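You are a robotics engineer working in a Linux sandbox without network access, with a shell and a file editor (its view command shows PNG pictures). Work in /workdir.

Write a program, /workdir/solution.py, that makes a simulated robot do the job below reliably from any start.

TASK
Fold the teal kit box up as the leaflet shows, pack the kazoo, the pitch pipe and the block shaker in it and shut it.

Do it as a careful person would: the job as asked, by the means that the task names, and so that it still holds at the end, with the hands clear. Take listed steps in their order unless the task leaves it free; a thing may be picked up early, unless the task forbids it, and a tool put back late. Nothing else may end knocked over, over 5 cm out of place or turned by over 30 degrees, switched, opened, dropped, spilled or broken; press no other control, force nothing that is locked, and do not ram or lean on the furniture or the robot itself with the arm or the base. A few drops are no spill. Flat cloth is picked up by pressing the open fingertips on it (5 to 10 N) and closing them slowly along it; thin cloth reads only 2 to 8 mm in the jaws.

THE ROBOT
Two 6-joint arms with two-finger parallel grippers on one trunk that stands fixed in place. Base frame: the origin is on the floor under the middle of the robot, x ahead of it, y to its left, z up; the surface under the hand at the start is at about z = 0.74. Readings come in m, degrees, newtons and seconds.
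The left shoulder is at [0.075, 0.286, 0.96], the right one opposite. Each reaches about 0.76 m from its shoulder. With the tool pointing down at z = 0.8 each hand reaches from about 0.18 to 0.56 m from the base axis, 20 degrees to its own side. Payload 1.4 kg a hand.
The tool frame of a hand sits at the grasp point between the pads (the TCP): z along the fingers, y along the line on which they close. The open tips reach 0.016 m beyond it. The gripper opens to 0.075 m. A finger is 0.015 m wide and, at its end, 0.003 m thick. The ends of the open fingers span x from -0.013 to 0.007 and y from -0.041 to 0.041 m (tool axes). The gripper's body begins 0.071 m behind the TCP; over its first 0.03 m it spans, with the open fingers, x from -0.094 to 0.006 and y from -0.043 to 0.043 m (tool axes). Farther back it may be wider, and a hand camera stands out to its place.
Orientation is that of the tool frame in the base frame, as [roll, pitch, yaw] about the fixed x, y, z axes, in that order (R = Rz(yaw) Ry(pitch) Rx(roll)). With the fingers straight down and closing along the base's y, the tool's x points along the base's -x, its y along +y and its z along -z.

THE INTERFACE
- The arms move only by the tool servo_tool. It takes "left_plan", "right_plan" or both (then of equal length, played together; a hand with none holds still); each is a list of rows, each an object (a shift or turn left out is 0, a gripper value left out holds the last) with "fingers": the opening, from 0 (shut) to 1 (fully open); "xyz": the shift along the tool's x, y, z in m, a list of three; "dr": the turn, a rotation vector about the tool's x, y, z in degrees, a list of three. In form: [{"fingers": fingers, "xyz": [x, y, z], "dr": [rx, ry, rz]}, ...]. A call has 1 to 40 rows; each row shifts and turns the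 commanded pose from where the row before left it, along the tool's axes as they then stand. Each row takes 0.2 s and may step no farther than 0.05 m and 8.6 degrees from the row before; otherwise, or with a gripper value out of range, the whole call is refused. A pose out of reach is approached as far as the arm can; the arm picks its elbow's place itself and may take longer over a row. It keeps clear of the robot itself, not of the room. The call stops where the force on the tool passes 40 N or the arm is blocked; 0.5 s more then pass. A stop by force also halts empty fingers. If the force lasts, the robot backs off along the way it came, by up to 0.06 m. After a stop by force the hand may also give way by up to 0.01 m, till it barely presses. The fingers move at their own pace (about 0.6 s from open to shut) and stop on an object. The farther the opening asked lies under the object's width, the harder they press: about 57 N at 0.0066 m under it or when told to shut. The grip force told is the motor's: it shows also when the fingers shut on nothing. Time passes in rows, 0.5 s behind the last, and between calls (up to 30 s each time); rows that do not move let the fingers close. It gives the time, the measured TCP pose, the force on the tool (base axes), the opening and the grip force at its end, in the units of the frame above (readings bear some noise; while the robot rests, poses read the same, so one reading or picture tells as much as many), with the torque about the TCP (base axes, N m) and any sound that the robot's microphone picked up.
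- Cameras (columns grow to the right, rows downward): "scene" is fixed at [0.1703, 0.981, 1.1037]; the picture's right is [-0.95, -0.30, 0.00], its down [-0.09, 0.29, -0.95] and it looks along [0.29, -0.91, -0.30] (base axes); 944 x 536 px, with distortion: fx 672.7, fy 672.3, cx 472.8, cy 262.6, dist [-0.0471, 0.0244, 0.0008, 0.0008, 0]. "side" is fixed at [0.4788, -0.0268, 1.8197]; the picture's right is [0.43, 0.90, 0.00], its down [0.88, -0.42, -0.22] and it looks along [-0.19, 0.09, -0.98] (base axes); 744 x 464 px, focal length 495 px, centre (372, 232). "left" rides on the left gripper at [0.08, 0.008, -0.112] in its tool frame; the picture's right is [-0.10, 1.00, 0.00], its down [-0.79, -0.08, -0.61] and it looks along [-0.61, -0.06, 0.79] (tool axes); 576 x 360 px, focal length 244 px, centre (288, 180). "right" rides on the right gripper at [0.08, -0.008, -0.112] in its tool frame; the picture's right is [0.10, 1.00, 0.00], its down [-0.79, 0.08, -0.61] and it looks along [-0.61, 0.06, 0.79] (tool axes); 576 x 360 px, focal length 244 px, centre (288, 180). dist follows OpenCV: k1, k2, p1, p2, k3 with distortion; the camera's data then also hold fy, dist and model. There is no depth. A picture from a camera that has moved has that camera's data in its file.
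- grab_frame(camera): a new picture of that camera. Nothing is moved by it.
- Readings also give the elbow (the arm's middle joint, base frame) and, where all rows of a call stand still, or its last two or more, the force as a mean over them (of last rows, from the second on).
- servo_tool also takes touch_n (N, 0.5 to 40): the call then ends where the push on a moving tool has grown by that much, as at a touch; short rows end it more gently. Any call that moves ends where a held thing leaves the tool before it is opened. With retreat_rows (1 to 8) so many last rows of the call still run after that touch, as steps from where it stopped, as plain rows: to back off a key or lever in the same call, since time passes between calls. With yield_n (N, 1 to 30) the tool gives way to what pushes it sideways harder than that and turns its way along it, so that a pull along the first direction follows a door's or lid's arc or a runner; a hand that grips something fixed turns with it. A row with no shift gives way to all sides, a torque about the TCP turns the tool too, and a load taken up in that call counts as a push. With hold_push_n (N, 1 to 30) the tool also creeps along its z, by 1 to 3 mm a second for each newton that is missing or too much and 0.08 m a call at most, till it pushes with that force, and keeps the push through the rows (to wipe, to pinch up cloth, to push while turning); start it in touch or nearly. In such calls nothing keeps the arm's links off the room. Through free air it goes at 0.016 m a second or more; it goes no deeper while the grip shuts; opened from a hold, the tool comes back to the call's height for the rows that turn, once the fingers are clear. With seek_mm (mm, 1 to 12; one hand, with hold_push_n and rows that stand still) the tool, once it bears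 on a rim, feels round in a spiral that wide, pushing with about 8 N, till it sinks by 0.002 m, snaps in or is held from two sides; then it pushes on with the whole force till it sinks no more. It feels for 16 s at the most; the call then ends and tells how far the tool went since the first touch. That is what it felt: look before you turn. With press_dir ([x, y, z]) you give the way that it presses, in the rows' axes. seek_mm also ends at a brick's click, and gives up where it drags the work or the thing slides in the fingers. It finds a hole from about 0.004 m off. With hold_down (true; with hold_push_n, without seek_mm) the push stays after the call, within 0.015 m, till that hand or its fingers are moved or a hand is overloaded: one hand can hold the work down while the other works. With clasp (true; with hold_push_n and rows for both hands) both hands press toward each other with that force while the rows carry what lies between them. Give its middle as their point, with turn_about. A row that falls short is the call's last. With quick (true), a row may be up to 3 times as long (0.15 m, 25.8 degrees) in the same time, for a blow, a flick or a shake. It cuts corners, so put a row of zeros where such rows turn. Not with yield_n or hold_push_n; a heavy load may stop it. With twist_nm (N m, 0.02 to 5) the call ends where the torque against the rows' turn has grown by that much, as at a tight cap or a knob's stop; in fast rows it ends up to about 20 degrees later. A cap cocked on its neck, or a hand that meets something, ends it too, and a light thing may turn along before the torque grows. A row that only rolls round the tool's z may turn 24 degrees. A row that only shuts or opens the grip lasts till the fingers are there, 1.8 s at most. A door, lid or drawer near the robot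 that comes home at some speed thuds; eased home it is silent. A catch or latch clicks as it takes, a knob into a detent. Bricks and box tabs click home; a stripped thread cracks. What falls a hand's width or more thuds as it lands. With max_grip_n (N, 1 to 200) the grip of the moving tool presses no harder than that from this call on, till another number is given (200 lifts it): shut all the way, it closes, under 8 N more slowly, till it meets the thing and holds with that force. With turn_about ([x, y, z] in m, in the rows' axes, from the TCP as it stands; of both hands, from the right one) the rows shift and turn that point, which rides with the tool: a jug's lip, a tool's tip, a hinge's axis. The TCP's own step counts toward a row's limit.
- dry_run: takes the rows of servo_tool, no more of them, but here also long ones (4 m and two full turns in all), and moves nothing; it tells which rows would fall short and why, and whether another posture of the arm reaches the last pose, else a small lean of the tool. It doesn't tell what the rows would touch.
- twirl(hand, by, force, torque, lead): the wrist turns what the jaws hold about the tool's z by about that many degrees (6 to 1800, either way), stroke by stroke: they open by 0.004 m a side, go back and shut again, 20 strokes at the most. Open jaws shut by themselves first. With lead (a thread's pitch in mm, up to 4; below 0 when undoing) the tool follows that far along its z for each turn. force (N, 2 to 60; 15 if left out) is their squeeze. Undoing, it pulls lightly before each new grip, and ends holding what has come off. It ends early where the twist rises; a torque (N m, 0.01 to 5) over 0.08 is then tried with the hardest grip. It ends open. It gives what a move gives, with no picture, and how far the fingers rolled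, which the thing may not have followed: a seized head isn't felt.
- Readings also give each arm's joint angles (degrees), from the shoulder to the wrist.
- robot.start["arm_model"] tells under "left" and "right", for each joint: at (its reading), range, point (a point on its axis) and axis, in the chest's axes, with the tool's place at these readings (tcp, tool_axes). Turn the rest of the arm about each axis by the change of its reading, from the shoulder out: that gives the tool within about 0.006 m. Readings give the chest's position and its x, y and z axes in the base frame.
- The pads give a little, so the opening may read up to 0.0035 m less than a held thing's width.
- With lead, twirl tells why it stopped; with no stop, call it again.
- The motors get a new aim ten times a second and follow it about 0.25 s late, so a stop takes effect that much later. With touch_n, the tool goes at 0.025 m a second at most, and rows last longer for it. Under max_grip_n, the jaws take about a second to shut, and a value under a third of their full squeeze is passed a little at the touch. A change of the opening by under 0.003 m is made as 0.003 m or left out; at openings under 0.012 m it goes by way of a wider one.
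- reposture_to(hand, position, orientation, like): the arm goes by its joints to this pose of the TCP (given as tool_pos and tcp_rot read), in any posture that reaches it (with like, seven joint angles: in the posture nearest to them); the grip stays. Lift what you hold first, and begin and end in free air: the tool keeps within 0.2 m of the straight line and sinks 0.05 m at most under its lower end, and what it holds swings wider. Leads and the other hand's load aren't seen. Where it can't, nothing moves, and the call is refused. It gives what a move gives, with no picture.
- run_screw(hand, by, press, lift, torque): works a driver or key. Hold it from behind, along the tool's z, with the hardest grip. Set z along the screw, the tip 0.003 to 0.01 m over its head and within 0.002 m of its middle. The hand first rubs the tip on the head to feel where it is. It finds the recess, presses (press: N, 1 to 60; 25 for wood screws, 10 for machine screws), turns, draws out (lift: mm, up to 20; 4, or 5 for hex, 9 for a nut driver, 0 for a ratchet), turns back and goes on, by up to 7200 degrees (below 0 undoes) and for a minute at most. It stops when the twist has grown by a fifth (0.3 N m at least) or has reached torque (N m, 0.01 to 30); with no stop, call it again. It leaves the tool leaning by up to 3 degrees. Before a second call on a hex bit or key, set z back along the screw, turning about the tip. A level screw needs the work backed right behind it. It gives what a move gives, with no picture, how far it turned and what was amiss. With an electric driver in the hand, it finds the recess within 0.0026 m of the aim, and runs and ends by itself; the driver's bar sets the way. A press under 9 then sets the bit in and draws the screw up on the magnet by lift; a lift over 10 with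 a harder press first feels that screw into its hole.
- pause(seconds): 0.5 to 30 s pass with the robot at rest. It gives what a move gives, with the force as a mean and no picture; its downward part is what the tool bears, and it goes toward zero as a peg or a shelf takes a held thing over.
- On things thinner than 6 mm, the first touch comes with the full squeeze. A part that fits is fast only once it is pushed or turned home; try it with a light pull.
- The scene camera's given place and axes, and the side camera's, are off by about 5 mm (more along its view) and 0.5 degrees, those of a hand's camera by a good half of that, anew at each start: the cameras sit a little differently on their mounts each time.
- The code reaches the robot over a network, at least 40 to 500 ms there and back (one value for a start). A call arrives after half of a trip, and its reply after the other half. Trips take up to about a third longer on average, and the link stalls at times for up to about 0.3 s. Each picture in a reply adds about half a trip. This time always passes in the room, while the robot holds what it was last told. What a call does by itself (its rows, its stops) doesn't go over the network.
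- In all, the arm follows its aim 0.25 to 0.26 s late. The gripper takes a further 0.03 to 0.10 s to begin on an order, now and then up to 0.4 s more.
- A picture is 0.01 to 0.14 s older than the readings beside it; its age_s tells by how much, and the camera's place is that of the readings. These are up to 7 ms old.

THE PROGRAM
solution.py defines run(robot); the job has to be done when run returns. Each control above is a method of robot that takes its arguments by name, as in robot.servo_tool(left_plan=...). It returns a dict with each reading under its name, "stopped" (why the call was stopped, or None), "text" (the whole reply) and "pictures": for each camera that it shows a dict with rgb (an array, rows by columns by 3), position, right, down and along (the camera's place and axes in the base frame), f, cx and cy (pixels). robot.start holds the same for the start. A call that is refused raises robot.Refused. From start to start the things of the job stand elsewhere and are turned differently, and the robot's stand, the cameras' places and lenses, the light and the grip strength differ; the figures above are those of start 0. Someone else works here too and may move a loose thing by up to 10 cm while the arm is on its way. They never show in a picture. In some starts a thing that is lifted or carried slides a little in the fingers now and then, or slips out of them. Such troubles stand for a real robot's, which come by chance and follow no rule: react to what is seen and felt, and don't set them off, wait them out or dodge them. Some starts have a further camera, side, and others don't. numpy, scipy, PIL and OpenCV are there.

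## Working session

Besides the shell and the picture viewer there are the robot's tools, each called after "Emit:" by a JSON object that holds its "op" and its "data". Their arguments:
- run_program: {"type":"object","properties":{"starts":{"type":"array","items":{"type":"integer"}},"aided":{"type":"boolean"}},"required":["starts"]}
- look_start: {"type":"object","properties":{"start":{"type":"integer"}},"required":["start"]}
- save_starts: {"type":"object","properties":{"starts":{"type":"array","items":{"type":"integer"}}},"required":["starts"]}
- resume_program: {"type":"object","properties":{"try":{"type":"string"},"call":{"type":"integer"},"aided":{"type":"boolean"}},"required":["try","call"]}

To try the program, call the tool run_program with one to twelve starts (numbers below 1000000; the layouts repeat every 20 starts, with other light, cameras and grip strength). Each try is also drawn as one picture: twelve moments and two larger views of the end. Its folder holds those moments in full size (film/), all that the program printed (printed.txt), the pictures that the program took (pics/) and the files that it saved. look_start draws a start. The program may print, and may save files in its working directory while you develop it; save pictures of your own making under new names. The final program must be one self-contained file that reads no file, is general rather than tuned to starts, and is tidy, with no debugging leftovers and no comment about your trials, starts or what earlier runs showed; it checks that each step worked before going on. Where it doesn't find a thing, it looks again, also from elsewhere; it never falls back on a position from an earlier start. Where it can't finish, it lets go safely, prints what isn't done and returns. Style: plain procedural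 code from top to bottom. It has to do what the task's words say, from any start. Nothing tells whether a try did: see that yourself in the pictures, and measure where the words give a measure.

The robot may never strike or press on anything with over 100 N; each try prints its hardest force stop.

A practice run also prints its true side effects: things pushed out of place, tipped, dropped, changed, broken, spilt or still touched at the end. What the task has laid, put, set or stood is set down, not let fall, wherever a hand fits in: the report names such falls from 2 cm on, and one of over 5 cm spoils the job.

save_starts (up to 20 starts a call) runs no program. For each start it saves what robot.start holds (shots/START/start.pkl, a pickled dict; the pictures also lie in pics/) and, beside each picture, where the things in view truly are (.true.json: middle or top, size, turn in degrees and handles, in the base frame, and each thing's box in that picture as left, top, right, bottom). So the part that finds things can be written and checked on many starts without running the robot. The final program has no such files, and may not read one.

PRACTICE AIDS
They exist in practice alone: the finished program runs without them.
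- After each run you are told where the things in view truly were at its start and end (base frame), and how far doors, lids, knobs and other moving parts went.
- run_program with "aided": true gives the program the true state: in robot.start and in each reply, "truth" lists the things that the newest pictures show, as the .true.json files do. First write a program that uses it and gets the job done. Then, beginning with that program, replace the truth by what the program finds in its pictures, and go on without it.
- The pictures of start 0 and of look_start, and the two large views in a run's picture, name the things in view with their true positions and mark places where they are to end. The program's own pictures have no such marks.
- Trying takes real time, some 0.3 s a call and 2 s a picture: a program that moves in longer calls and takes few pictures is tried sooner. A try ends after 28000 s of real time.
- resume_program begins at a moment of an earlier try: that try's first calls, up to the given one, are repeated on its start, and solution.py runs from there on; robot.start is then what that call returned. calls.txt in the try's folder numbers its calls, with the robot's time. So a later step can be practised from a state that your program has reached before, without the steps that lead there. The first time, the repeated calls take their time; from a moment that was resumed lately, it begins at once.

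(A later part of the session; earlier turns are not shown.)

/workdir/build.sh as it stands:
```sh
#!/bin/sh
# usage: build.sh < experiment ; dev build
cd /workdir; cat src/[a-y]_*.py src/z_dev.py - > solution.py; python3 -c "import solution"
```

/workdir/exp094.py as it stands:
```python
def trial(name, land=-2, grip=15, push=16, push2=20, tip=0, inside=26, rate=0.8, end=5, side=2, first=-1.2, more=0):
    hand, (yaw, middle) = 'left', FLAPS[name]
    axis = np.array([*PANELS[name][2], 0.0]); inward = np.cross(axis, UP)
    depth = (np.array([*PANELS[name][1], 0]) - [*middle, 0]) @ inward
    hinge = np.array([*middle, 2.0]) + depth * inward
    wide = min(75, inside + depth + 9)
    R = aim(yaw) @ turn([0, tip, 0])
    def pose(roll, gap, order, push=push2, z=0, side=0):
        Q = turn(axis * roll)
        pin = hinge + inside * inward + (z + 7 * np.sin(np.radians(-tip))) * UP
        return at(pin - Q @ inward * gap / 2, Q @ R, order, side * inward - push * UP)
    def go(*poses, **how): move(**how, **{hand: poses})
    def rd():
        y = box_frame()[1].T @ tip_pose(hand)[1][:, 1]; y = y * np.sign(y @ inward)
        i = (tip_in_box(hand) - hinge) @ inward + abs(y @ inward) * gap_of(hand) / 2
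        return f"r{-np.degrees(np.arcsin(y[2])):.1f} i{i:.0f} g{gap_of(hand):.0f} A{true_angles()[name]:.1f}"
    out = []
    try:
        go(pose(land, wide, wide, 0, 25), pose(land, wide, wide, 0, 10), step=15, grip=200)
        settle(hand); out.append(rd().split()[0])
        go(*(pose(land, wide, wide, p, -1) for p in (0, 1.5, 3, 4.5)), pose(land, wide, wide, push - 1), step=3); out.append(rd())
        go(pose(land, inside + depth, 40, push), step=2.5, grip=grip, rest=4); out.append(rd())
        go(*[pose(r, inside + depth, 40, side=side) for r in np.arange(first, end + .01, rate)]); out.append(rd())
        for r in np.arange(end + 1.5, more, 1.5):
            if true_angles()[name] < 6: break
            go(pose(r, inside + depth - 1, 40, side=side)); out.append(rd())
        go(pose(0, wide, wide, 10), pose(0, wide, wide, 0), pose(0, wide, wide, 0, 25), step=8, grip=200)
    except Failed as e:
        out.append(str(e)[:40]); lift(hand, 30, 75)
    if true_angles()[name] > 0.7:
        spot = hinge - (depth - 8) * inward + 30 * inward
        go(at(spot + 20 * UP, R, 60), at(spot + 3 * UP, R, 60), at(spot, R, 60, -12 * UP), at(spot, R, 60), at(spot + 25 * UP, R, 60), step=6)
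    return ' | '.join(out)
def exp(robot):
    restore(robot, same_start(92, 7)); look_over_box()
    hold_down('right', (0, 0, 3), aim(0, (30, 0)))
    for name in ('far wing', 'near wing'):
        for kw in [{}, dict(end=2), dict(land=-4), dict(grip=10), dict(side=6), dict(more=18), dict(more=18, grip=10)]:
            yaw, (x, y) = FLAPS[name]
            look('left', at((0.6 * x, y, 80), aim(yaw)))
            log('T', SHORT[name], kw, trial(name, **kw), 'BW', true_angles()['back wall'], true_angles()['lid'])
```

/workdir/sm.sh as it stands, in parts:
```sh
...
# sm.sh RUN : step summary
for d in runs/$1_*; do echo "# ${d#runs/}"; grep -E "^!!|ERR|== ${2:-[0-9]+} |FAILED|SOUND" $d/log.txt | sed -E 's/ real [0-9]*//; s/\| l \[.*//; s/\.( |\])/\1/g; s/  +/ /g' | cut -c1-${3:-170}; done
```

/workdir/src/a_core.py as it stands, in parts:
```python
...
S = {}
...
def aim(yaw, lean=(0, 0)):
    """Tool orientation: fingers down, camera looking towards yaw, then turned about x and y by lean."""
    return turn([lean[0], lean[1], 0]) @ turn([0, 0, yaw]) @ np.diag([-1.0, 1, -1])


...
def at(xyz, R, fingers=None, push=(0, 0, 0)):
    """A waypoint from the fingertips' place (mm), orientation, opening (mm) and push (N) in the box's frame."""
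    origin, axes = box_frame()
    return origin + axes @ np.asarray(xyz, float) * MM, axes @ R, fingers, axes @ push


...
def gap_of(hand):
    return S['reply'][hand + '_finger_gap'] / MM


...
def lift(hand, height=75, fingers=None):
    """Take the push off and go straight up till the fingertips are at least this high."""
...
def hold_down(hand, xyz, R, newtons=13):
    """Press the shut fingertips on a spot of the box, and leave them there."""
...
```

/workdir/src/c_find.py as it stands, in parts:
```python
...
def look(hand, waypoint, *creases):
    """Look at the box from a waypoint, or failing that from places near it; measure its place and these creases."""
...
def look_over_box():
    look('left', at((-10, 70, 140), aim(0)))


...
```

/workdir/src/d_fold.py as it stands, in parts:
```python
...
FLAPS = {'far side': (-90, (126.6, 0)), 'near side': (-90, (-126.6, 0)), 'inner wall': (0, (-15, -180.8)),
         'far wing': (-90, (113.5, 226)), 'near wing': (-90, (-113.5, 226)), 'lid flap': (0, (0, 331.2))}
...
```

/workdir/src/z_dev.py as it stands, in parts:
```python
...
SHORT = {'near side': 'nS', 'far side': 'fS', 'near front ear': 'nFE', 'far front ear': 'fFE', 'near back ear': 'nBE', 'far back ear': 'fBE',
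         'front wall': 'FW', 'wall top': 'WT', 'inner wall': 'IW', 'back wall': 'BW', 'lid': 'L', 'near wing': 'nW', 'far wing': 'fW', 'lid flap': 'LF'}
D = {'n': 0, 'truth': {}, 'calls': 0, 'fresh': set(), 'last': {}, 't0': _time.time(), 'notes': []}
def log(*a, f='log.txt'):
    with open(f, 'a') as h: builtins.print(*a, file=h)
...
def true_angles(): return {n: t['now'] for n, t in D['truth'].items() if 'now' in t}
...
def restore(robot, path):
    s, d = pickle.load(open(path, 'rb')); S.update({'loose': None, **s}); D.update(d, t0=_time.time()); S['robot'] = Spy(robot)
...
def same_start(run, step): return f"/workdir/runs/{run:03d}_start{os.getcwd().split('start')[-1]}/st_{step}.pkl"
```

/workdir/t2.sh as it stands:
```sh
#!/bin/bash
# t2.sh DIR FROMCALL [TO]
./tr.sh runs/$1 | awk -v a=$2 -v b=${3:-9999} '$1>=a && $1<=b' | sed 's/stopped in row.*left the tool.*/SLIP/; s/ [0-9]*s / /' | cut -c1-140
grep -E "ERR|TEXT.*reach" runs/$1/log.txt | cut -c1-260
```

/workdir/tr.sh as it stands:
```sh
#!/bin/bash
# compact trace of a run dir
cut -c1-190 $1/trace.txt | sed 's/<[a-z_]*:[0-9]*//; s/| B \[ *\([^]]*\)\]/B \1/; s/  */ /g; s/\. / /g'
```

```bash
cd /workdir; for d in runs/094_*; do echo "# $d"; grep -E "^T|ERR|resume" $d/log.txt | tr -d "'{}" | cut -c1-330; done
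```

```text
# runs/094_start4
T fW  r-1.8 | r-2.6 i28 g71 A0.1 | r-2.3 i27 g63 A1.0 | r3.4 i32 g62 A12.2 BW 0.0 -0.0
T fW end: 2 r-2.2 | r-2.4 i27 g71 A0.1 | r-2.5 i27 g62 A0.5 | r0.8 i31 g62 A7.3 BW 0.0 -0.0
T fW land: -4 r-4.1 | r-3.9 i24 g71 A0.3 | r-3.2 i17 g54 A0.3 | r4.3 i22 g53 A12.6 BW 0.0 -0.0
T fW grip: 10 r-1.7 | r-2.7 i28 g72 A0.0 | r-2.3 i26 g62 A0.1 | r2.9 i31 g62 A10.5 BW 0.0 -0.0
T fW side: 6 r-2.1 | r-2.6 i27 g71 A0.1 | r-2.5 i26 g62 A0.1 | r2.8 i32 g62 A11.0 BW 0.0 -0.0
T fW more: 18 r-2.2 | r-2.5 i27 g72 A0.0 | r-2.4 i26 g62 A0.0 | r3.1 i31 g62 A10.8 | r5.2 i31 g62 A14.6 | r6.6 i31 g62 A17.0 | r8.3 i31 g61 A19.9 | r8.6 i31 g44 A4.0 BW 0.0 -0.0
T fW more: 18, grip: 10 r-1.8 | r-2.6 i28 g71 A3.4 | r-2.6 i26 g62 A4.5 | r2.8 i31 g62 A13.2 | r5.3 i31 g61 A17.5 | r6.6 i31 g61 A19.7 | r8.1 i31 g61 A22.3 | r9.9 i29 g58 A23.7 | r11.7 i27 g54 A24.6 | r13.2 i27 g54 A26.8 | r14.4 i27 g53 A28.6 | r16.0 i27 g53 A31.1 BW 0.0 -0.0
T nW  r-1.5 | r-1.6 i24 g72 A0.0 | r-1.7 i23 g60 A0.1 | r3.2 i23 g41 A0.1 BW 0.0 -0.0
T nW end: 2 r-1.7 | r-1.8 i24 g72 A0.1 | r-1.6 i23 g60 A0.8 | r2.3 i24 g60 A7.3 BW 0.0 -0.0
T nW land: -4 r-3.6 | r-3.2 i23 g71 A0.6 | r-2.4 i20 g60 A0.6 | r5.2 i19 g56 A13.0 BW 0.0 -0.0
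T nW grip: 10 r-1.4 | r-2.1 i24 g72 A0.0 | r-1.5 i22 g58 A0.8 | r4.7 i23 g58 A11.0 BW 0.0 -0.0
T nW side: 6 r-1.8 | r-2.1 i25 g71 A0.0 | r-1.7 i24 g60 A0.5 | r4.3 i26 g60 A10.9 BW 0.0 -0.0
T nW more: 18 r-2.2 | r-2.0 i25 g72 A0.0 | r-1.9 i24 g60 A0.3 | r4.4 i25 g60 A11.0 | r6.9 i25 g60 A14.6 | r6.9 i24 g42 A0.0 BW 0.0 -0.0
T nW more: 18, grip: 10 r-1.9 | r-2.0 i26 g72 A0.1 | r-1.5 i24 g61 A1.2 | r4.3 i24 g60 A11.4 | r6.5 i25 g60 A15.1 | r7.3 i24 g45 A0.6 BW 0.0 -0.0
```

```bash
cd /workdir && for d in 093_start9 094_start4; do grep -oE " [nf]W-?[0-9]+" runs/$d/trace.txt | tr -d '\n' | sed 's/[nf]W//g'; echo; done;  grep -oE "g[0-9.]+/(8|9|1[0-9]|2[0-9]) " runs/094_start4/trace.txt | sed 's/.*\///' | tr -d '\n'; echo; grep -h "pinch [nf][WS]" runs/092_start{1,7,10}/log.txt | grep -vE "A0 bias" | cut -c12-130 | sed 's/ bias.*//; s/ |/,/g'
```

```text
 10 0 11 0 12 0 1 12 0 3 10 0 9 0 2 10 0 10 0 12 0 10 0 11 0 11 0 12 0 12 0 1 11 0 1 11 0 9 0 11 0 11 0 8 0 11 0
 1 12 0 7 0 13 0 10 0 11 0 11 15 17 20 4 13 18 20 22 24 25 27 29 31 11 8 1 7 1 13 0 1 11 0 11 0 11 15 0 1 11 15 1
16 12 16 14 10 15 11 9 14 11 12 9 15 14 12 14 12 10 9 14 13 11 10 16 16 14 8 12 14 12 15 13 14 12 10 12 9 8 
fS i26 g75 F17 A0, i27 g70 F16 A0, i30 g69 F22 A16, i21 g54 F20 A51
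fS i28 g75 F16 A27, i27 g66 F15 A27, i27 g44 F22 A90, i25 g27 F25 A113, i26 g27 F25 A113, i24 g15 F23 A134
nS i26 g75 F16 A0, i26 g69 F19 A0, i27 g47 F20 A5, i27 g28 F19 A5, i27 g28 F19 A5, i26 g16 F20 A5
nS i24 g75 F13 A5, i23 g67 F17 A5, i23 g67 F20 A16, i12 g49 F15 A48
nS i24 g75 F15 A24, i23 g65 F16 A24, i16 g44 F16 A79, i1 g35 F17 A73
nS i28 g75 F17 A42, i28 g63 F20 A42, i29 g48 F19 A90, i26 g30 F19 A112, i26 g30 F19 A113, i23 g15 F15 A134
fW i28 g72 F16 A0, i28 g63 F16 A0, i32 g62 F20 A19, i32 g41 F22 A7
fW i30 g75 F16 A7, i26 g75 F16 A7, i25 g61 F15 A7, i30 g60 F22 A21, i20 g41 F14 A51
fW i34 g75 F16 A26, i32 g64 F15 A27, i36 g46 F24 A88
fW i33 g72 F16 A51, i32 g47 F14 A64, i38 g46 F25 A93, i37 g36 F26 A108, i37 g35 F27 A113, i34 g12 F21 A156
nW i23 g72 F14 A0, i22 g58 F16 A0, i22 g57 F18 A17, i21 g40 F15 A7
nW i24 g72 F10 A7, i22 g58 F15 A7, i22 g57 F17 A18, i20 g40 F15 A17
nW i33 g75 F11 A17, i29 g64 F17 A17, i21 g44 F16 A74, i7 g36 F15 A65
nW i32 g75 F14 A38, i31 g57 F18 A46, i32 g47 F16 A90, i22 g29 F16 A108
nW i32 g67 F14 A64, i32 g48 F18 A64, i33 g48 F17 A90, i28 g29 F16 A115, i28 g29 F18 A116, i24 g10 F12 A152
fS i26 g75 F17 A0, i26 g70 F16 A0, i29 g69 F21 A17, i28 g43 F23 A6
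fS i26 g75 F16 A6, i27 g71 F16 A6, i30 g70 F22 A23, i15 g50 F17 A55
fS i28 g75 F18 A29, i28 g67 F16 A30, i29 g45 F21 A93, i26 g29 F22 A113, i27 g29 F23 A114, i25 g16 F22 A134
nS i27 g75 F16 A0, i27 g69 F19 A0, i28 g46 F20 A4, i27 g26 F19 A4, i27 g26 F19 A4, i27 g15 F19 A4
nS i24 g75 F16 A4, i23 g67 F17 A4, i23 g66 F23 A16, i13 g44 F18 A14
nS i25 g75 F17 A14, i22 g64 F19 A14, i23 g63 F21 A29, i8 g44 F16 A60
nS i28 g75 F14 A32, i27 g63 F16 A33, i27 g47 F20 A88, i22 g26 F18 A112
nS i29 g66 F16 A66, i29 g49 F19 A66, i30 g48 F19 A90, i27 g31 F19 A111, i27 g31 F20 A112, i25 g18 F18 A129
fW i27 g72 F17 A0, i27 g62 F17 A0, i31 g61 F22 A18, i31 g40 F21 A3
fW i34 g75 F16 A3, i31 g66 F15 A3, i31 g45 F17 A11
fW i34 g75 F18 A11, i33 g68 F16 A11, i26 g43 F12 A68, i22 g38 F12 A62
fW i35 g75 F16 A36, i31 g52 F13 A53, i35 g47 F21 A89, i31 g32 F20 A109, i30 g32 F18 A111, i28 g10 F12 A154
nW i27 g74 F11 A0, i25 g63 F15 A0, i25 g61 F19 A18, i25 g41 F15 A3
nW i25 g75 F10 A3, i21 g58 F18 A4, i19 g55 F17 A18, i20 g38 F15 A5
nW i24 g73 F12 A5, i21 g58 F16 A5, i20 g56 F16 A19, i21 g40 F15 A5
nW i24 g73 F10 A5, i21 g57 F17 A5, i19 g54 F16 A18, i20 g41 F15 A5
nW i24 g73 F14 A5, i20 g56 F15 A6, i16 g52 F16 A18, i18 g39 F15 A5
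nW i23 g72 F14 A5, i21 g58 F14 A5, i20 g55 F17 A19, i21 g39 F16 A5
nW i28 g73 F11 A5, i25 g62 F16 A5, i24 g59 F19 A19, i25 g38 F17 A7
nW i24 g73 F12 A7, i22 g58 F16 A8, i21 g56 F18 A25, i11 g40 F16 A58
nW i30 g73 F14 A31, i34 g73 F13 A31, i32 g63 F17 A34, i31 g45 F18 A91, i24 g28 F17 A112
nW i33 g67 F15 A66, i33 g45 F19 A71, i34 g45 F19 A98, i32 g32 F17 A116, i32 g32 F19 A117, i27 g10 F15 A157
fS i29 g75 F16 A0, i29 g71 F14 A1, i33 g46 F20 A2, i33 g34 F23 A2, i33 g34 F26 A2, i32 g21 F24 A2
fS i31 g74 F16 A2, i25 g74 F15 A2, i24 g65 F14 A2, i20 g50 F17 A51
fS i26 g75 F14 A26, i24 g61 F13 A26, i24 g46 F19 A78, i17 g40 F18 A77
fS i29 g74 F15 A43, i28 g54 F14 A48, i33 g46 F23 A89, i31 g33 F22 A106, i31 g33 F24 A107, i30 g19 F23 A124
nS i25 g74 F13 A0, i23 g69 F18 A0, i24 g68 F19 A15, i21 g45 F16 A9
nS i24 g75 F14 A9, i22 g68 F18 A9, i23 g66 F18 A25, i9 g46 F15 A55
nS i25 g75 F13 A28, i25 g65 F17 A28, i21 g45 F16 A86, i14 g23 F16 A110
nS i29 g67 F14 A65, i27 g47 F16 A65, i30 g46 F18 A95, i28 g30 F18 A114, i28 g30 F16 A115, i25 g18 F14 A132
fW i28 g71 F14 A0, i27 g62 F14 A0, i32 g61 F20 A18, i33 g41 F20 A8
fW i29 g75 F14 A8, i28 g62 F13 A8, i33 g60 F21 A26, i23 g41 F12 A57
fW i36 g75 F14 A31, i34 g63 F14 A31, i38 g47 F23 A86, i31 g42 F18 A85
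fW i38 g74 F18 A49, i34 g74 F15 A49, i31 g49 F14 A59, i39 g47 F24 A88, i36 g36 F24 A104, i36 g36 F23 A106, i30 g1
nW i24 g75 F10 A0, i22 g60 F14 A1, i21 g41 F12 A1, i23 g40 F14 A1
nW i22 g72 F12 A1, i28 g72 F11 A1, i26 g64 F15 A1, i26 g47 F16 A1, i27 g40 F15 A1
nW i26 g75 F11 A1, i24 g62 F17 A1, i24 g58 F19 A1, i25 g40 F14 A1
nW i25 g73 F12 A1, i23 g61 F13 A1, i23 g58 F16 A19, i22 g41 F14 A9
nW i30 g75 F12 A9, i28 g65 F14 A10, i16 g43 F14 A66
nW i32 g75 F14 A37, i31 g59 F15 A41, i31 g46 F16 A90, i18 g30 F14 A102
nW i34 g69 F11 A60, i33 g46 F14 A69, i35 g45 F15 A97, i32 g33 F15 A114, i32 g33 F16 A115, i26 g10 F12 A155
```

```bash
cd /workdir && python3 - <<'E'
s=open('exp094.py').read()
s=s[:s.index('def exp(')]
s=s.replace("""        for r in np.arange(end + 1.5, more, 1.5):
            if true_angles()[name] < 6: break
            go(pose(r, inside + depth - 1, 40, side=side)); out.append(rd())
""","""        out = out[-2:]; last = ''
        for r in np.arange(end + 1.5, 40, 1.5):
            if not 6 < true_angles()[name] < 27 or gap_of(hand) < order + 3: break
            last = rd(); go(pose(r, gap_of(hand), order, side=side))
        out += [last, rd()]; D['won'] = true_angles()[name] >= 27
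""").replace("inside + depth, 40","inside + depth, order").replace("    out = []\n","    out = []; order = inside + depth - 22\n")
s+='''VARS = [dict(inside=10), dict(push2=25, side=5), dict(inside=10, grip=20, push=20, push2=25), dict(tip=25), dict(tip=-25), dict(grip=7), dict(land=-4)]
def exp(robot):
    restore(robot, same_start(93, 'a'))
    for k, name in enumerate(('far wing', 'near wing', 'far side', 'near side')):
        if k == 2: lift('right'); hold_down('right', (0, -140, 2), aim(0, (30, 0)))
        for v in ORDER[k]:
            yaw, (x, y) = FLAPS[name]; D['won'] = False
            look('left', at((0.6 * x, y, 80), aim(yaw)))
            log('T', SHORT[name], VARS[v], trial(name, **VARS[v]))
            if D['won']: break
'''
open('exp095.py','w').write(s)
E
(cat exp095.py; echo 'ORDER=[[0,1,2],[0,1,2],[5,0,1],[3,4,0,1]]') | ./build.sh
```

```text
(no output)
```

Emit:
{"op": "resume_program", "data": {"try": "093_start9", "call": 63, "aided": true}}

```text
start 9: the program ran to its end; ended at 470 s after 156 calls; force stops 0; side effects: wb box inner is still touched; picture: runs/095_start9/film.png
truly, at the start (base frame, m): teal kit box middle [0.392, -0.092, 0.741], turned -8.0 degrees; kazoo middle [0.24, -0.278, 0.753], turned 141.0 degrees; teal kit box inside top [0.393, -0.09, 0.743], turned -8.0 degrees; pitch pipe middle [0.529, -0.315, 0.749], turned 5.0 degrees; block shaker middle [0.327, -0.362, 0.755], turned -92.0 degrees; teal kit box left side middle [0.289, -0.078, 0.741], turned to 0.0 degrees (shut 90.0, open 0.0); teal kit box left back ear middle [0.304, 0.03, 0.741], turned to 0.0 degrees (shut 90.0, open 0.0); teal kit box inner wall middle [0.371, -0.251, 0.741], turned to 0.0 degrees (shut 90.0,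 open 0.0); teal kit box wall top middle [0.374, -0.226, 0.741], turned to -0.0 degrees (shut 90.0, open 0.0); teal kit box left front ear middle [0.274, -0.189, 0.741], turned to -0.0 degrees (shut 90.0, open 0.0); teal kit box back wall middle [0.407, 0.016, 0.741], turned to -0.0 degrees (shut 90.0, open 0.0); teal kit box front wall middle [0.378, -0.2, 0.741], turned to -0.0 degrees (shut 90.0, open 0.0); teal kit box left lid wing middle [0.328, 0.135, 0.741], turned to 0.0 degrees (shut 90.0, open 0.0); teal kit box lid middle [0.421, 0.119, 0.741], turned to 0.0 degrees (shut 90.0, open 0.0); teal kit box right front ear middle [0.48, -0.217, 0.741], turned to -0.0 degrees (shut 90.0, open 0.0); blue patch lead middle [0.265, -0.557, 0.743]
truly, at the end (base frame, m): teal kit box middle [0.355, 0.03, 0.742], turned -3.0 degrees; kazoo middle [0.24, -0.278, 0.753], turned 141.0 degrees; teal kit box inside top [0.355, 0.032, 0.743], turned -3.0 degrees; pitch pipe middle [0.529, -0.315, 0.749], turned 5.0 degrees; block shaker middle [0.327, -0.362, 0.755], turned -92.0 degrees; teal kit box inner wall middle [0.348, -0.13, 0.741], turned to 0.3 degrees (shut 90.0, open 0.0); teal kit box wall top middle [0.349, -0.105, 0.741], turned to -0.3 degrees (shut 90.0, open 0.0); teal kit box left side middle [0.251, 0.035, 0.744], turned to 6.4 degrees (shut 90.0, open 0.0); teal kit box front wall middle [0.35, -0.079, 0.741], turned to -0.0 degrees (shut 90.0, open 0.0); teal kit box left front ear middle [0.246, -0.076, 0.744], turned to 0.0 degrees (shut 90.0, open 0.0); teal kit box right front ear middle [0.454, -0.086, 0.744], turned to 0.0 degrees (shut 90.0, open 0.0); teal kit box left back ear middle [0.257, 0.144, 0.744], turned to 0.0 degrees (shut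 90.0, open 0.0); teal kit box back wall middle [0.361, 0.14, 0.742], turned to 0.0 degrees (shut 90.0, open 0.0); teal kit box right side middle [0.459, 0.025, 0.744], turned to 6.7 degrees (shut 90.0, open 0.0); teal kit box left lid wing middle [0.272, 0.251, 0.742], turned to 0.1 degrees (shut 90.0, open 0.0); teal kit box right back ear middle [0.464, 0.134, 0.744], turned to 0.0 degrees (shut 90.0, open 0.0)
truly, parts that move: teal kit box left side turns from 90 (shut) to 0 (open) degrees: 0 at the start, 0 to 28.2 on the way, 6.4 at the end; teal kit box left back ear turns from 90 (shut) to 0 (open) degrees: 0 at the start, 0 to 0 on the way, 0 at the end; teal kit box inner wall turns from 90 (shut) to 0 (open) degrees: 0 at the start, 0 to 0.3 on the way, 0.3 at the end; teal kit box wall top turns from 90 (shut) to 0 (open) degrees: -0 at the start, -0.3 to -0 on the way, -0.3 at the end; teal kit box left front ear turns from 90 (shut) to 0 (open) degrees: -0 at the start, -0 to -0 on the way, 0 at the end; teal kit box back wall turns from 90 (shut) to 0 (open) degrees: -0 at the start, -0 to -0 on the way, 0 at the end; teal kit box front wall turns from 90 (shut) to 0 (open) degrees: -0 at the start, -0 to -0 on the way, -0 at the end; teal kit box left lid wing turns from 90 (shut) to 0 (open) degrees: 0 at the start, 0 to 15.2 on the way, 0.1 at the end
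```

```bash
cd /workdir; for d in runs/095_*; do echo "# $d"; grep -E "^T|ERR|resume" $d/log.txt | tr -d "'{}" | cut -c1-330; done
```

```text
# runs/095_start9
T fW inside: 10 r-2.6 i12 g47 A0.7 | r2.8 i16 g47 A8.9 | r5.1 i17 g47 A11.8 | r5.2 i16 g27 A0.0
T fW push2: 25, side: 5 r-2.4 i26 g61 A0.1 | r2.9 i32 g61 A10.9 | r2.9 i32 g61 A10.9 | r5.1 i32 g57 A0.0
T fW inside: 10, grip: 20, push: 20, push2: 25 r-2.5 i13 g48 A0.9 | r3.0 i18 g48 A9.3 | r6.5 i18 g47 A13.9 | r7.7 i18 g44 A0.0
T nW inside: 10 r-2.3 i10 g46 A0.1 | r3.8 i10 g46 A8.2 | r6.3 i10 g46 A11.4 | r6.1 i9 g24 A0.0
T nW push2: 25, side: 5 r-1.9 i24 g61 A0.4 | r4.1 i25 g60 A10.8 | r6.6 i25 g60 A14.6 | r6.5 i25 g40 A0.0
T nW inside: 10, grip: 20, push: 20, push2: 25 r-2.1 i9 g46 A0.4 | r4.4 i10 g46 A8.8 | r9.5 i10 g45 A15.2 | r9.4 i9 g24 A0.0
T fS grip: 7 r-2.7 i26 g71 A0.2 | r2.6 i30 g70 A9.6 | r2.6 i30 g70 A9.6 | r4.5 i31 g68 A-0.0
T fS inside: 10 r-2.8 i13 g56 A0.5 | r2.5 i16 g55 A8.1 | r7.3 i16 g55 A13.9 | r8.1 i15 g38 A0.0
T fS push2: 25, side: 5 r-2.6 i28 g72 A0.4 | r1.7 i35 g72 A9.3 | r12.5 i36 g70 A26.7 | r14.0 i36 g69 A28.9
T nS tip: 25 r-2.1 | a move was cut short (out of reach)
T nS tip: -25 r-1.6 i22 g68 A-0.0 | r3.3 i23 g68 A7.7 | r8.5 i24 g67 A14.8 | r9.1 i23 g50 A0.1
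T nS inside: 10 r-2.1 i6 g51 A0.1 | r3.6 i7 g50 A6.8 | r12.0 i8 g50 A16.8 | r12.9 i7 g34 A1.8
T nS push2: 25, side: 5 r-1.6 i19 g64 A1.4 | r3.2 i21 g64 A8.8 | r15.4 i22 g62 A26.1 | r17.2 i21 g60 A28.2
```

```bash
cd /workdir && python3 - <<'E'
s=open('exp095.py').read()
s=s[:s.index('VARS')]
a=s.index("        go(*[pose(r, inside + depth, order"); b=s.index("        go(pose(0, wide, wide, 10)")
s=s[:a]+'''        go(*[pose(r, inside + depth, order, side=side) for r in (-1.2, -0.4, 0.4)]); out = [rd()]
        go(*[pose(r, inside + depth - r / 5, order, side=side) for r in np.arange(1.2, 8.5, 0.8)], grip=grip2); out += [rd()]
        if true_angles()[name] > 6: go(*[pose(r, inside + depth - r / 5, order, side=side) for r in np.arange(9.5, 16, 1.2)]); out += [rd()]
        D['won'] = true_angles()[name] >= 22
        if D['won']: go(*[pose(r, max(order, inside + depth - r / 1.5), order, side=side) for r in np.arange(17, 34.1, 1.5)]); out += [rd()]
'''+s[b:]
s=s.replace("more=0):","grip2=15):")
s+='''VARS = [dict(inside=29, grip2=20, push2=24, side=4), dict(inside=29, grip2=25, push2=24, side=4), dict(inside=29, grip2=25, push2=26, side=8)]
def exp(robot):
    restore(robot, same_start(*FROM))
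    if FROM[0] == 92: look_over_box(); hold_down('right', (0, 0, 3), aim(0, (30, 0)))
    for k, name in enumerate(('far wing', 'near wing', 'far side', 'near side')[:len(ORDER)]):
        if k == 2: lift('right'); hold_down('right', (0, -140, 2), aim(0, (30, 0)))
        for v in ORDER[k]:
            yaw, (x, y) = FLAPS[name]; D['won'] = False
            look('left', at((0.6 * x, y, 80), aim(yaw)))
            log('T', SHORT[name], VARS[v], trial(name, **{**VARS[v], **({'inside': 25} if k > 1 else {})}))
            if D['won']: break
'''
open('exp096.py','w').write(s)
E
(cat exp096.py; echo 'FROM=93,"a"; ORDER=[[0,1,2],[0,1,2],[0,1,2],[1,0,2]]') | ./build.sh
```

```text
(no output)
```

Emit:
{"op": "resume_program", "data": {"try": "093_start9", "call": 63, "aided": true}}

```text
start 9: the program ran to its end; ended at 371 s after 85 calls; force stops 0; side effects: wb box inner is still touched; picture: runs/096_start9/film.png
truly, at the start (base frame, m): teal kit box middle [0.392, -0.092, 0.741], turned -8.0 degrees; kazoo middle [0.24, -0.278, 0.753], turned 141.0 degrees; teal kit box inside top [0.393, -0.09, 0.743], turned -8.0 degrees; pitch pipe middle [0.529, -0.315, 0.749], turned 5.0 degrees; block shaker middle [0.327, -0.362, 0.755], turned -92.0 degrees; teal kit box left side middle [0.289, -0.078, 0.741], turned to 0.0 degrees (shut 90.0, open 0.0); teal kit box left back ear middle [0.304, 0.03, 0.741], turned to 0.0 degrees (shut 90.0, open 0.0); teal kit box inner wall middle [0.371, -0.251, 0.741], turned to 0.0 degrees (shut 90.0, open 0.0); teal kit box wall top middle [0.374, -0.226, 0.741], turned to -0.0 degrees (shut 90.0, open 0.0); teal kit box left front ear middle [0.274, -0.189, 0.741], turned to -0.0 degrees (shut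 90.0, open 0.0); teal kit box back wall middle [0.407, 0.016, 0.741], turned to -0.0 degrees (shut 90.0, open 0.0); teal kit box front wall middle [0.378, -0.2, 0.741], turned to -0.0 degrees (shut 90.0, open 0.0); teal kit box left lid wing middle [0.328, 0.135, 0.741], turned to 0.0 degrees (shut 90.0, open 0.0); teal kit box lid middle [0.421, 0.119, 0.741], turned to 0.0 degrees (shut 90.0, open 0.0); teal kit box right front ear middle [0.48, -0.217, 0.741], turned to -0.0 degrees (shut 90.0, open 0.0); blue patch lead middle [0.265, -0.557, 0.743]
truly, at the end (base frame, m): teal kit box middle [0.355, 0.03, 0.742], turned -2.0 degrees; kazoo middle [0.24, -0.278, 0.753], turned 141.0 degrees; teal kit box inside top [0.355, 0.032, 0.743], turned -2.0 degrees; pitch pipe middle [0.529, -0.315, 0.749], turned 5.0 degrees; block shaker middle [0.327, -0.362, 0.755], turned -92.0 degrees; teal kit box wall top middle [0.349, -0.105, 0.741], turned to -0.3 degrees (shut 90.0, open 0.0); teal kit box inner wall middle [0.348, -0.13, 0.741], turned to 0.3 degrees (shut 90.0, open 0.0); teal kit box left side middle [0.251, 0.035, 0.744], turned to 6.6 degrees (shut 90.0, open 0.0); teal kit box front wall middle [0.351, -0.079, 0.742], turned to -0.0 degrees (shut 90.0, open 0.0); teal kit box right front ear middle [0.454, -0.086, 0.746], turned to 0.0 degrees (shut 90.0, open 0.0); teal kit box left front ear middle [0.247, -0.077, 0.744], turned to 0.0 degrees (shut 90.0, open 0.0); teal kit box left back ear middle [0.256, 0.143, 0.744], turned to 0.1 degrees (shut 90.0, open 0.0); teal kit box back wall middle [0.36, 0.139, 0.742], turned to 0.0 degrees (shut 90.0, open 0.0); teal kit box right side middle [0.459, 0.026, 0.746], turned to 10.8 degrees (shut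 90.0, open 0.0); teal kit box left lid wing middle [0.27, 0.25, 0.742], turned to 1.4 degrees (shut 90.0, open 0.0); teal kit box right back ear middle [0.463, 0.134, 0.746], turned to 0.0 degrees (shut 90.0, open 0.0)
truly, parts that move: teal kit box left side turns from 90 (shut) to 0 (open) degrees: 0 at the start, 0 to 22 on the way, 6.6 at the end; teal kit box left back ear turns from 90 (shut) to 0 (open) degrees: 0 at the start, 0 to 0.1 on the way, 0.1 at the end; teal kit box inner wall turns from 90 (shut) to 0 (open) degrees: 0 at the start, 0 to 0.3 on the way, 0.3 at the end; teal kit box wall top turns from 90 (shut) to 0 (open) degrees: -0 at the start, -0.3 to -0 on the way, -0.3 at the end; teal kit box left front ear turns from 90 (shut) to 0 (open) degrees: -0 at the start, -0 to -0 on the way, 0 at the end; teal kit box back wall turns from 90 (shut) to 0 (open) degrees: -0 at the start, -0 to -0 on the way, 0 at the end; teal kit box front wall turns from 90 (shut) to 0 (open) degrees: -0 at the start, -0 to -0 on the way, -0 at the end; teal kit box left lid wing turns from 90 (shut) to 0 (open) degrees: 0 at the start, 0 to 5.8 on the way, 1.4 at the end
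```

```bash
cd /workdir; for d in runs/096_*; do echo "# $d"; grep -E "^T|ERR|resume" $d/log.txt | tr -d "'{}" | cut -c1-330; done; echo; sed -n '/== 5 /,$p' runs/092_start2/log.txt | sed -E 's/ real [0-9]*//; s/\.( |\])/\1/g; s/  +/ /g' | cut -c1-330 | head -30
```

```text
# runs/096_start9
T fW inside: 29, grip2: 20, push2: 24, side: 4 r-1.1 i35 g64 A4.3 | r6.0 i35 g49 A1.1
T fW inside: 29, grip2: 25, push2: 24, side: 4 r-1.3 i35 g64 A4.3 | r6.0 i32 g43 A2.4
T fW inside: 29, grip2: 25, push2: 26, side: 8 r-1.4 i37 g64 A6.8 | r6.5 i38 g63 A21.6 | r14.1 i30 g42 A7.7
T nW inside: 29, grip2: 20, push2: 24, side: 4 r0.6 i27 g64 A4.3 | r7.3 i27 g45 A0.5
T nW inside: 29, grip2: 25, push2: 24, side: 4 r0.5 i28 g63 A5.5 | r9.0 i16 g42 A1.3
T nW inside: 29, grip2: 25, push2: 26, side: 8 r0.7 i28 g63 A5.8 | r8.8 i19 g43 A1.6
T fS inside: 29, grip2: 20, push2: 24, side: 4 r-1.8 i31 g70 A2.8 | r5.9 i32 g69 A15.3 | r13.5 i33 g68 A27.0 | r35.0 i18 g50 A48.5
T nS inside: 29, grip2: 25, push2: 24, side: 4 r-0.8 i22 g66 A1.3 | r9.0 i9 g51 A13.4 | r16.3 i10 g50 A22.0 | r36.7 i10 g47 A9.0

[264 738s] == 5 crease_inner_wall | nFE82 IW79 WT3 nS76 nBE88 fFE86 fS76 fBE85 | box [394 131 -5]
 resume 5 at 264
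 266 fit l ok 202/254 d[ 1 -0 -0] box [385 131 -6] err [-9 -0 -1]
 278 fit l ok 195/282 d[ -0 -13 -0] box [358 53 -3] err [-11 -2 -1]
 282 fit r ok 279/345 d[ 1 -1 2] IW84/79(n80) box [358 56 -2] err [-11 1 -0]
[295 827s] == 6 raise_front_wall | nFE82 IW31 WT2 nS75 FW51 nBE88 fFE86 fS89 fBE85 | box [364 55 -2]
 resume 6 at 295
 TEXT stopped in row 4 (right hand): the held thing left the tool; the commanded pose is now the measured one
 TEXT stopped in row 6 (right hand): the held thing left the tool; the commanded pose is now the measured one
 TEXT stopped in row 7 (right hand): the held thing left the tool; the commanded pose is now the measured one
 TEXT stopped in row 5 (right hand): the held thing left the tool; the commanded pose is now the measured one
 TEXT right hand out of reach, approached as far as the arm can: row 1 (row 1: the arm can't take that pose from this posture; short by 0.0 m and 6.0 degrees)
!! Trying to lock the inner wall: a move was cut short (out of reach).
[320 870s] FAILED | nFE90 IW119 WT56 nS88 FW90 nBE88 fFE90 fS90 fBE85 | box [365 56 -3] | l [80 42.1 8.7] g2.2 | r [-51.3 -81.8 13.8] g12.5
 331 fit r ok 225/260 d[ 6 -0 2] FW54/52(n42) IW88/70(n7) box [355 57 -2] err [-8 2 -0]
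!! Trying to lock the inner wall: the inner wall does not fold down over the ears.
[346 928s] FAILED | nFE112 IW92 WT19 nS81 FW68 nBE88 fFE88 fS90 fBE85 | box [363 53 -2] | l [81.8 38.5 9.9] g2.2 | r [-53.1 -82.8 11.9] g43.7
 357 fit r ok 226/257 d[3 1 1] FW54/52(n55) IW93/70(n4) box [353 55 -3] err [-8 3 0]
!! Trying to lock the inner wall: the inner wall does not fold down over the ears.
[372 986s] FAILED | nFE113 IW94 WT18 nS84 FW68 nBE88 fFE88 fS90 fBE85 | box [359 52 -3] | l [80.1 39.6 10.5] g2.2 | r [-54 -80.8 10.9] g44.0
 383 fit r ok 216/249 d[4 1 0] FW54/52(n56) IW86/70(n7) box [350 55 -3] err [-7 3 0]
!! Trying to lock the inner wall: the inner wall does not fold down over the ears.
[398 1044s] FAILED | nFE113 IW95 WT18 nS84 FW69 nBE88 fFE88 fS90 fBE85 | box [356 51 -3] | l [80 39.6 10.9] g2.2 | r [-52.9 -80.3 11.5] g44.0
!! Not done: lock the inner wall; fold the lid's wings and flap up; square the back ears; fold the back wall up; pack the instruments; shut the lid.
```

```bash
cd /workdir && python3 - <<'E'
s=open('exp096.py').read()
s=s.replace(", grip=grip2)",")").replace("); out = [rd()]","); out = [out[-1], rd()]")
s=s.replace("A{true_angles()[name]:.1f}\"\n    out","A{true_angles()[name]:.1f} G{S['reply']['left_grasp_force']:.0f}\"\n    out")
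open('exp097.py','w').write(s)
E
(cat exp097.py; echo 'FROM=93,"a"; ORDER=[[0,1,2,3,4],[0,1,2,3,4],[0,1,2],[0,1,2]]
VARS=[dict(inside=29, grip=20, push=21, push2=24, side=5), dict(inside=29, grip=20, push=21, push2=24, side=10), dict(inside=29, grip=24, push=24, push2=26, side=10, land=-1.3), dict(inside=29, grip=16, push=18, push2=24, side=15), dict(inside=29, grip=20, push=24, push2=24, side=8, land=-3.5)]') | ./build.sh
```

```text
(no output)
```

Emit:
{"op": "resume_program", "data": {"try": "093_start9", "call": 63, "aided": true}}

```text
start 9: the program ran to its end; ended at 343 s after 70 calls; force stops 0; side effects: wb box inner is still touched; picture: runs/097_start9/film.png
truly, at the start (base frame, m): teal kit box middle [0.392, -0.092, 0.741], turned -8.0 degrees; kazoo middle [0.24, -0.278, 0.753], turned 141.0 degrees; teal kit box inside top [0.393, -0.09, 0.743], turned -8.0 degrees; pitch pipe middle [0.529, -0.315, 0.749], turned 5.0 degrees; block shaker middle [0.327, -0.362, 0.755], turned -92.0 degrees; teal kit box left side middle [0.289, -0.078, 0.741], turned to 0.0 degrees (shut 90.0, open 0.0); teal kit box left back ear middle [0.304, 0.03, 0.741], turned to 0.0 degrees (shut 90.0, open 0.0); teal kit box inner wall middle [0.371, -0.251, 0.741], turned to 0.0 degrees (shut 90.0, open 0.0); teal kit box wall top middle [0.374, -0.226, 0.741], turned to -0.0 degrees (shut 90.0, open 0.0); teal kit box left front ear middle [0.274, -0.189, 0.741], turned to -0.0 degrees (shut 90.0, open 0.0); teal kit box back wall middle [0.407, 0.016, 0.741], turned to -0.0 degrees (shut 90.0, open 0.0); teal kit box front wall middle [0.378, -0.2, 0.741], turned to -0.0 degrees (shut 90.0, open 0.0); teal kit box left lid wing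 middle [0.328, 0.135, 0.741], turned to 0.0 degrees (shut 90.0, open 0.0); teal kit box lid middle [0.421, 0.119, 0.741], turned to 0.0 degrees (shut 90.0, open 0.0); teal kit box right front ear middle [0.48, -0.217, 0.741], turned to -0.0 degrees (shut 90.0, open 0.0); blue patch lead middle [0.265, -0.557, 0.743]
truly, at the end (base frame, m): teal kit box middle [0.356, 0.03, 0.742], turned -3.0 degrees; kazoo middle [0.24, -0.278, 0.753], turned 141.0 degrees; teal kit box inside top [0.356, 0.032, 0.743], turned -3.0 degrees; pitch pipe middle [0.529, -0.315, 0.749], turned 5.0 degrees; block shaker middle [0.327, -0.362, 0.755], turned -92.0 degrees; teal kit box inner wall middle [0.347, -0.131, 0.741], turned to 0.3 degrees (shut 90.0, open 0.0); teal kit box wall top middle [0.349, -0.105, 0.741], turned to -0.3 degrees (shut 90.0, open 0.0); teal kit box left side middle [0.252, 0.035, 0.745], turned to 9.4 degrees (shut 90.0, open 0.0); teal kit box front wall middle [0.35, -0.079, 0.741], turned to -0.0 degrees (shut 90.0, open 0.0); teal kit box right front ear middle [0.453, -0.087, 0.746], turned to 0.0 degrees (shut 90.0, open 0.0); teal kit box left front ear middle [0.246, -0.076, 0.745], turned to 0.0 degrees (shut 90.0, open 0.0); teal kit box left back ear middle [0.258, 0.144, 0.745], turned to 0.0 degrees (shut 90.0, open 0.0); teal kit box back wall middle [0.362, 0.139, 0.742], turned to 0.0 degrees (shut 90.0, open 0.0); teal kit box right side middle [0.459, 0.024, 0.746], turned to 10.7 degrees (shut 90.0, open 0.0); teal kit box left lid wing middle [0.274, 0.251, 0.748], turned to 21.1 degrees (shut 90.0, open 0.0); teal kit box right back ear middle [0.465, 0.133, 0.746], turned to 0.0 degrees (shut 90.0, open 0.0)
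truly, parts that move: teal kit box left side turns from 90 (shut) to 0 (open) degrees: 0 at the start, 0 to 26.3 on the way, 9.4 at the end; teal kit box left back ear turns from 90 (shut) to 0 (open) degrees: 0 at the start, 0 to 0 on the way, 0 at the end; teal kit box inner wall turns from 90 (shut) to 0 (open) degrees: 0 at the start, 0 to 0.3 on the way, 0.3 at the end; teal kit box wall top turns from 90 (shut) to 0 (open) degrees: -0 at the start, -0.3 to -0 on the way, -0.3 at the end; teal kit box left front ear turns from 90 (shut) to 0 (open) degrees: -0 at the start, -0 to -0 on the way, 0 at the end; teal kit box back wall turns from 90 (shut) to 0 (open) degrees: -0 at the start, -0 to 0.1 on the way, 0 at the end; teal kit box front wall turns from 90 (shut) to 0 (open) degrees: -0 at the start, -0 to -0 on the way, -0 at the end; teal kit box left lid wing turns from 90 (shut) to 0 (open) degrees: 0 at the start, 0 to 36.9 on the way, 21.1 at the end
```

```bash
cd /workdir; for d in runs/097_*; do echo "# $d"; grep -E "^T|ERR|resume" $d/log.txt | tr -d "'{}" | sed 's/inside: 29, //; s/[a-z2]*: //g' | cut -c1-330; done; ./t2.sh 092_start2 296 321
```

```text
# runs/097_start9
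T fW 20, 21, 24, 5 r-2.4 i30 g64 A0.6 G16 | r-0.8 i35 g64 A5.1 G16 | r7.3 i35 g63 A19.5 G16 | r13.0 i37 g46 A8.1 G0
T fW 20, 21, 24, 10 r-2.4 i30 g64 A6.9 G16 | r-1.4 i39 g64 A11.9 G16 | r6.8 i39 g62 A26.9 G16 | r14.1 i39 g60 A40.5 G14 | r34.9 i29 g44 A64.4 G1
T nW 20, 21, 24, 5 r-1.9 i26 g63 A0.6 G16 | r0.4 i27 g63 A5.1 G16 | r8.7 i27 g62 A19.2 G16 | r14.4 i27 g42 A4.9 G0
T nW 20, 21, 24, 10 r-2.0 i26 g62 A9.1 G17 | r0.5 i29 g62 A14.5 G16 | r8.6 i28 g59 A29.0 G11 | r17.3 i17 g45 A36.9 G8 | r36.6 i18 g42 A23.0 G0
T fS 20, 21, 24, 5 r-2.8 i26 g69 A0.0 G16 | r-1.7 i30 g68 A2.8 G16 | r6.0 i31 g68 A15.1 G16 | r13.1 i32 g66 A26.0 G16 | r34.6 i18 g49 A46.9 G8
T nS 20, 21, 24, 5 r-1.7 i23 g68 A0.0 G16 | r-0.5 i25 g68 A1.9 G16 | r7.2 i26 g68 A14.5 G16 | r14.7 i26 g66 A26.3 G16 | r36.6 i12 g47 A17.3 G0
296 roll_inner_wall:1151 | B 364 55 -2 | r[ -48.7 -168.7 59.2] g56.0/0 F[-1 -1 1.] 
297 roll_inner_wall:1152 | nFE86 IW52 WT5 FW78 fFE89 B 364 54 -2 | r[-48.8 -97 50.6] g71.0/0 F[ 1 -1 2.] 
298 insist:256 | nFE88 IW72 WT7 FW83 B 364 54 -2 | r[-48.8 -83.4 40.4] g64.0/0 F[-1 -2 3.] 
299 insist:256 | nFE99 IW74 WT8 nS76 FW91 fFE90 B 364 55 -2 | r[-48.9 -74.1 36.7] g56.3/2 F[-2 -5 9.] 
300 insist:256 | nFE100 IW77 WT9 nS77 fFE99 B 364 55 -2 | r[-49.6 -72.5 35.6] g52.5/2 F[-2 -4 10.] 
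301 insist:256 | nFE96 IW89 nS80 fFE101 B 365 57 -3 | r[-48.8 -66.6 37 ] g41.8/2 F[ 0 -0 2.] stopped in row 4 (right hand): the held thing l
302 insist:256 | fFE97 B 365 57 -3 | l[79.8 40.4 8.6] g2.2/34 F[-1 1 11.] 
303 insist:256 | nFE91 IW106 WT13 nS82 fFE92 B 365 57 -3 | r[-49.7 -70.4 24.7] g42.0/1 F[0 0 7.] 
304 insist:256 | IW114 WT16 nS84 fFE90 B 365 57 -3 | r[-48.7 -69.1 26 ] g32.0/4 F[ 0 -1 3.] stopped in row 6 (right hand): the held thing le
305 insist:256 | IW115 WT15 B 365 57 -3 | l[79.9 40.9 8.7] g2.2/35 F[-1 0 11.] 
306 insist:256 | nFE90 IW118 B 365 57 -3 | r[-49.6 -70.4 21.5] g31.8/2 F[-1 -1 8.] 
307 insist:256 | IW125 WT34 nS87 B 364 57 -3 | r[-47.6 -74.8 17.6] g19.2/8 F[ 2 -0 2.] SLIP
308 insist:256 | WT33 B 365 57 -3 | l[80 41.7 8.7] g2.2/34 F[ 0 1 12.] 
309 insist:256 | B 365 56 -3 | r[-47.6 -75.8 16.7] g19.8/4 F[0 1 3.] 
310 insist:256 | IW124 WT44 B 365 56 -3 | r[-47.8 -77.3 16.2] g15.0/5 F[-0 0 0.] SLIP
311 insist:256 | B 365 56 -3 | l[80.1 42.3 8.8] g2.2/34 F[ 1 0 10.] 
312 insist:256 | WT44 B 365 56 -3 | r[-48.9 -78.2 15.9] g14.7/4 F[-1 -2 2.] 
313 insist:256 | B 365 56 -3 | r[-49.4 -80.5 17.5] g14.5/3 F[-4 -2 1.] 
314 insist:256 | nS88 B 365 56 -3 | r[-49.9 -80.4 16.8] g14.5/3 F[-3 -2 5.] 
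315 insist:256 | IW123 WT46 B 365 56 -3 | r[-51.9 -80.2 13 ] g14.5/3 F[1 2 9.] 
316 insist:256 | IW122 WT48 B 365 56 -3 | r[-51.8 -80.4 11.6] g14.5/3 F[ 3 3 15.] 
317 close_on:307 | IW124 WT52 B 365 56 -3 | r[-52 -82.1 11.2] g10.3/20 F[ 2 2 14.] 
318 close_on:307 | IW122 WT56 B 365 56 -3 | r[-52.2 -82.5 10.8] g9.5/16 F[ 0 2 13.] 
319 close_on:307 | WT58 B 365 56 -3 | r[-52.3 -82.9 10.5] g8.5/30 F[-2 1 14.] 
320 insist:256 | IW119 WT56 B 365 56 -3 | r[-51.3 -81.8 13.8] g12.5/0 F[ 0 -1 2.] 
   TEXT right hand out of reach, approached as far as the arm can: row 1 (row 1: the arm can't take that pose from this posture; short by 0.0 m and 6.0 degrees)
```

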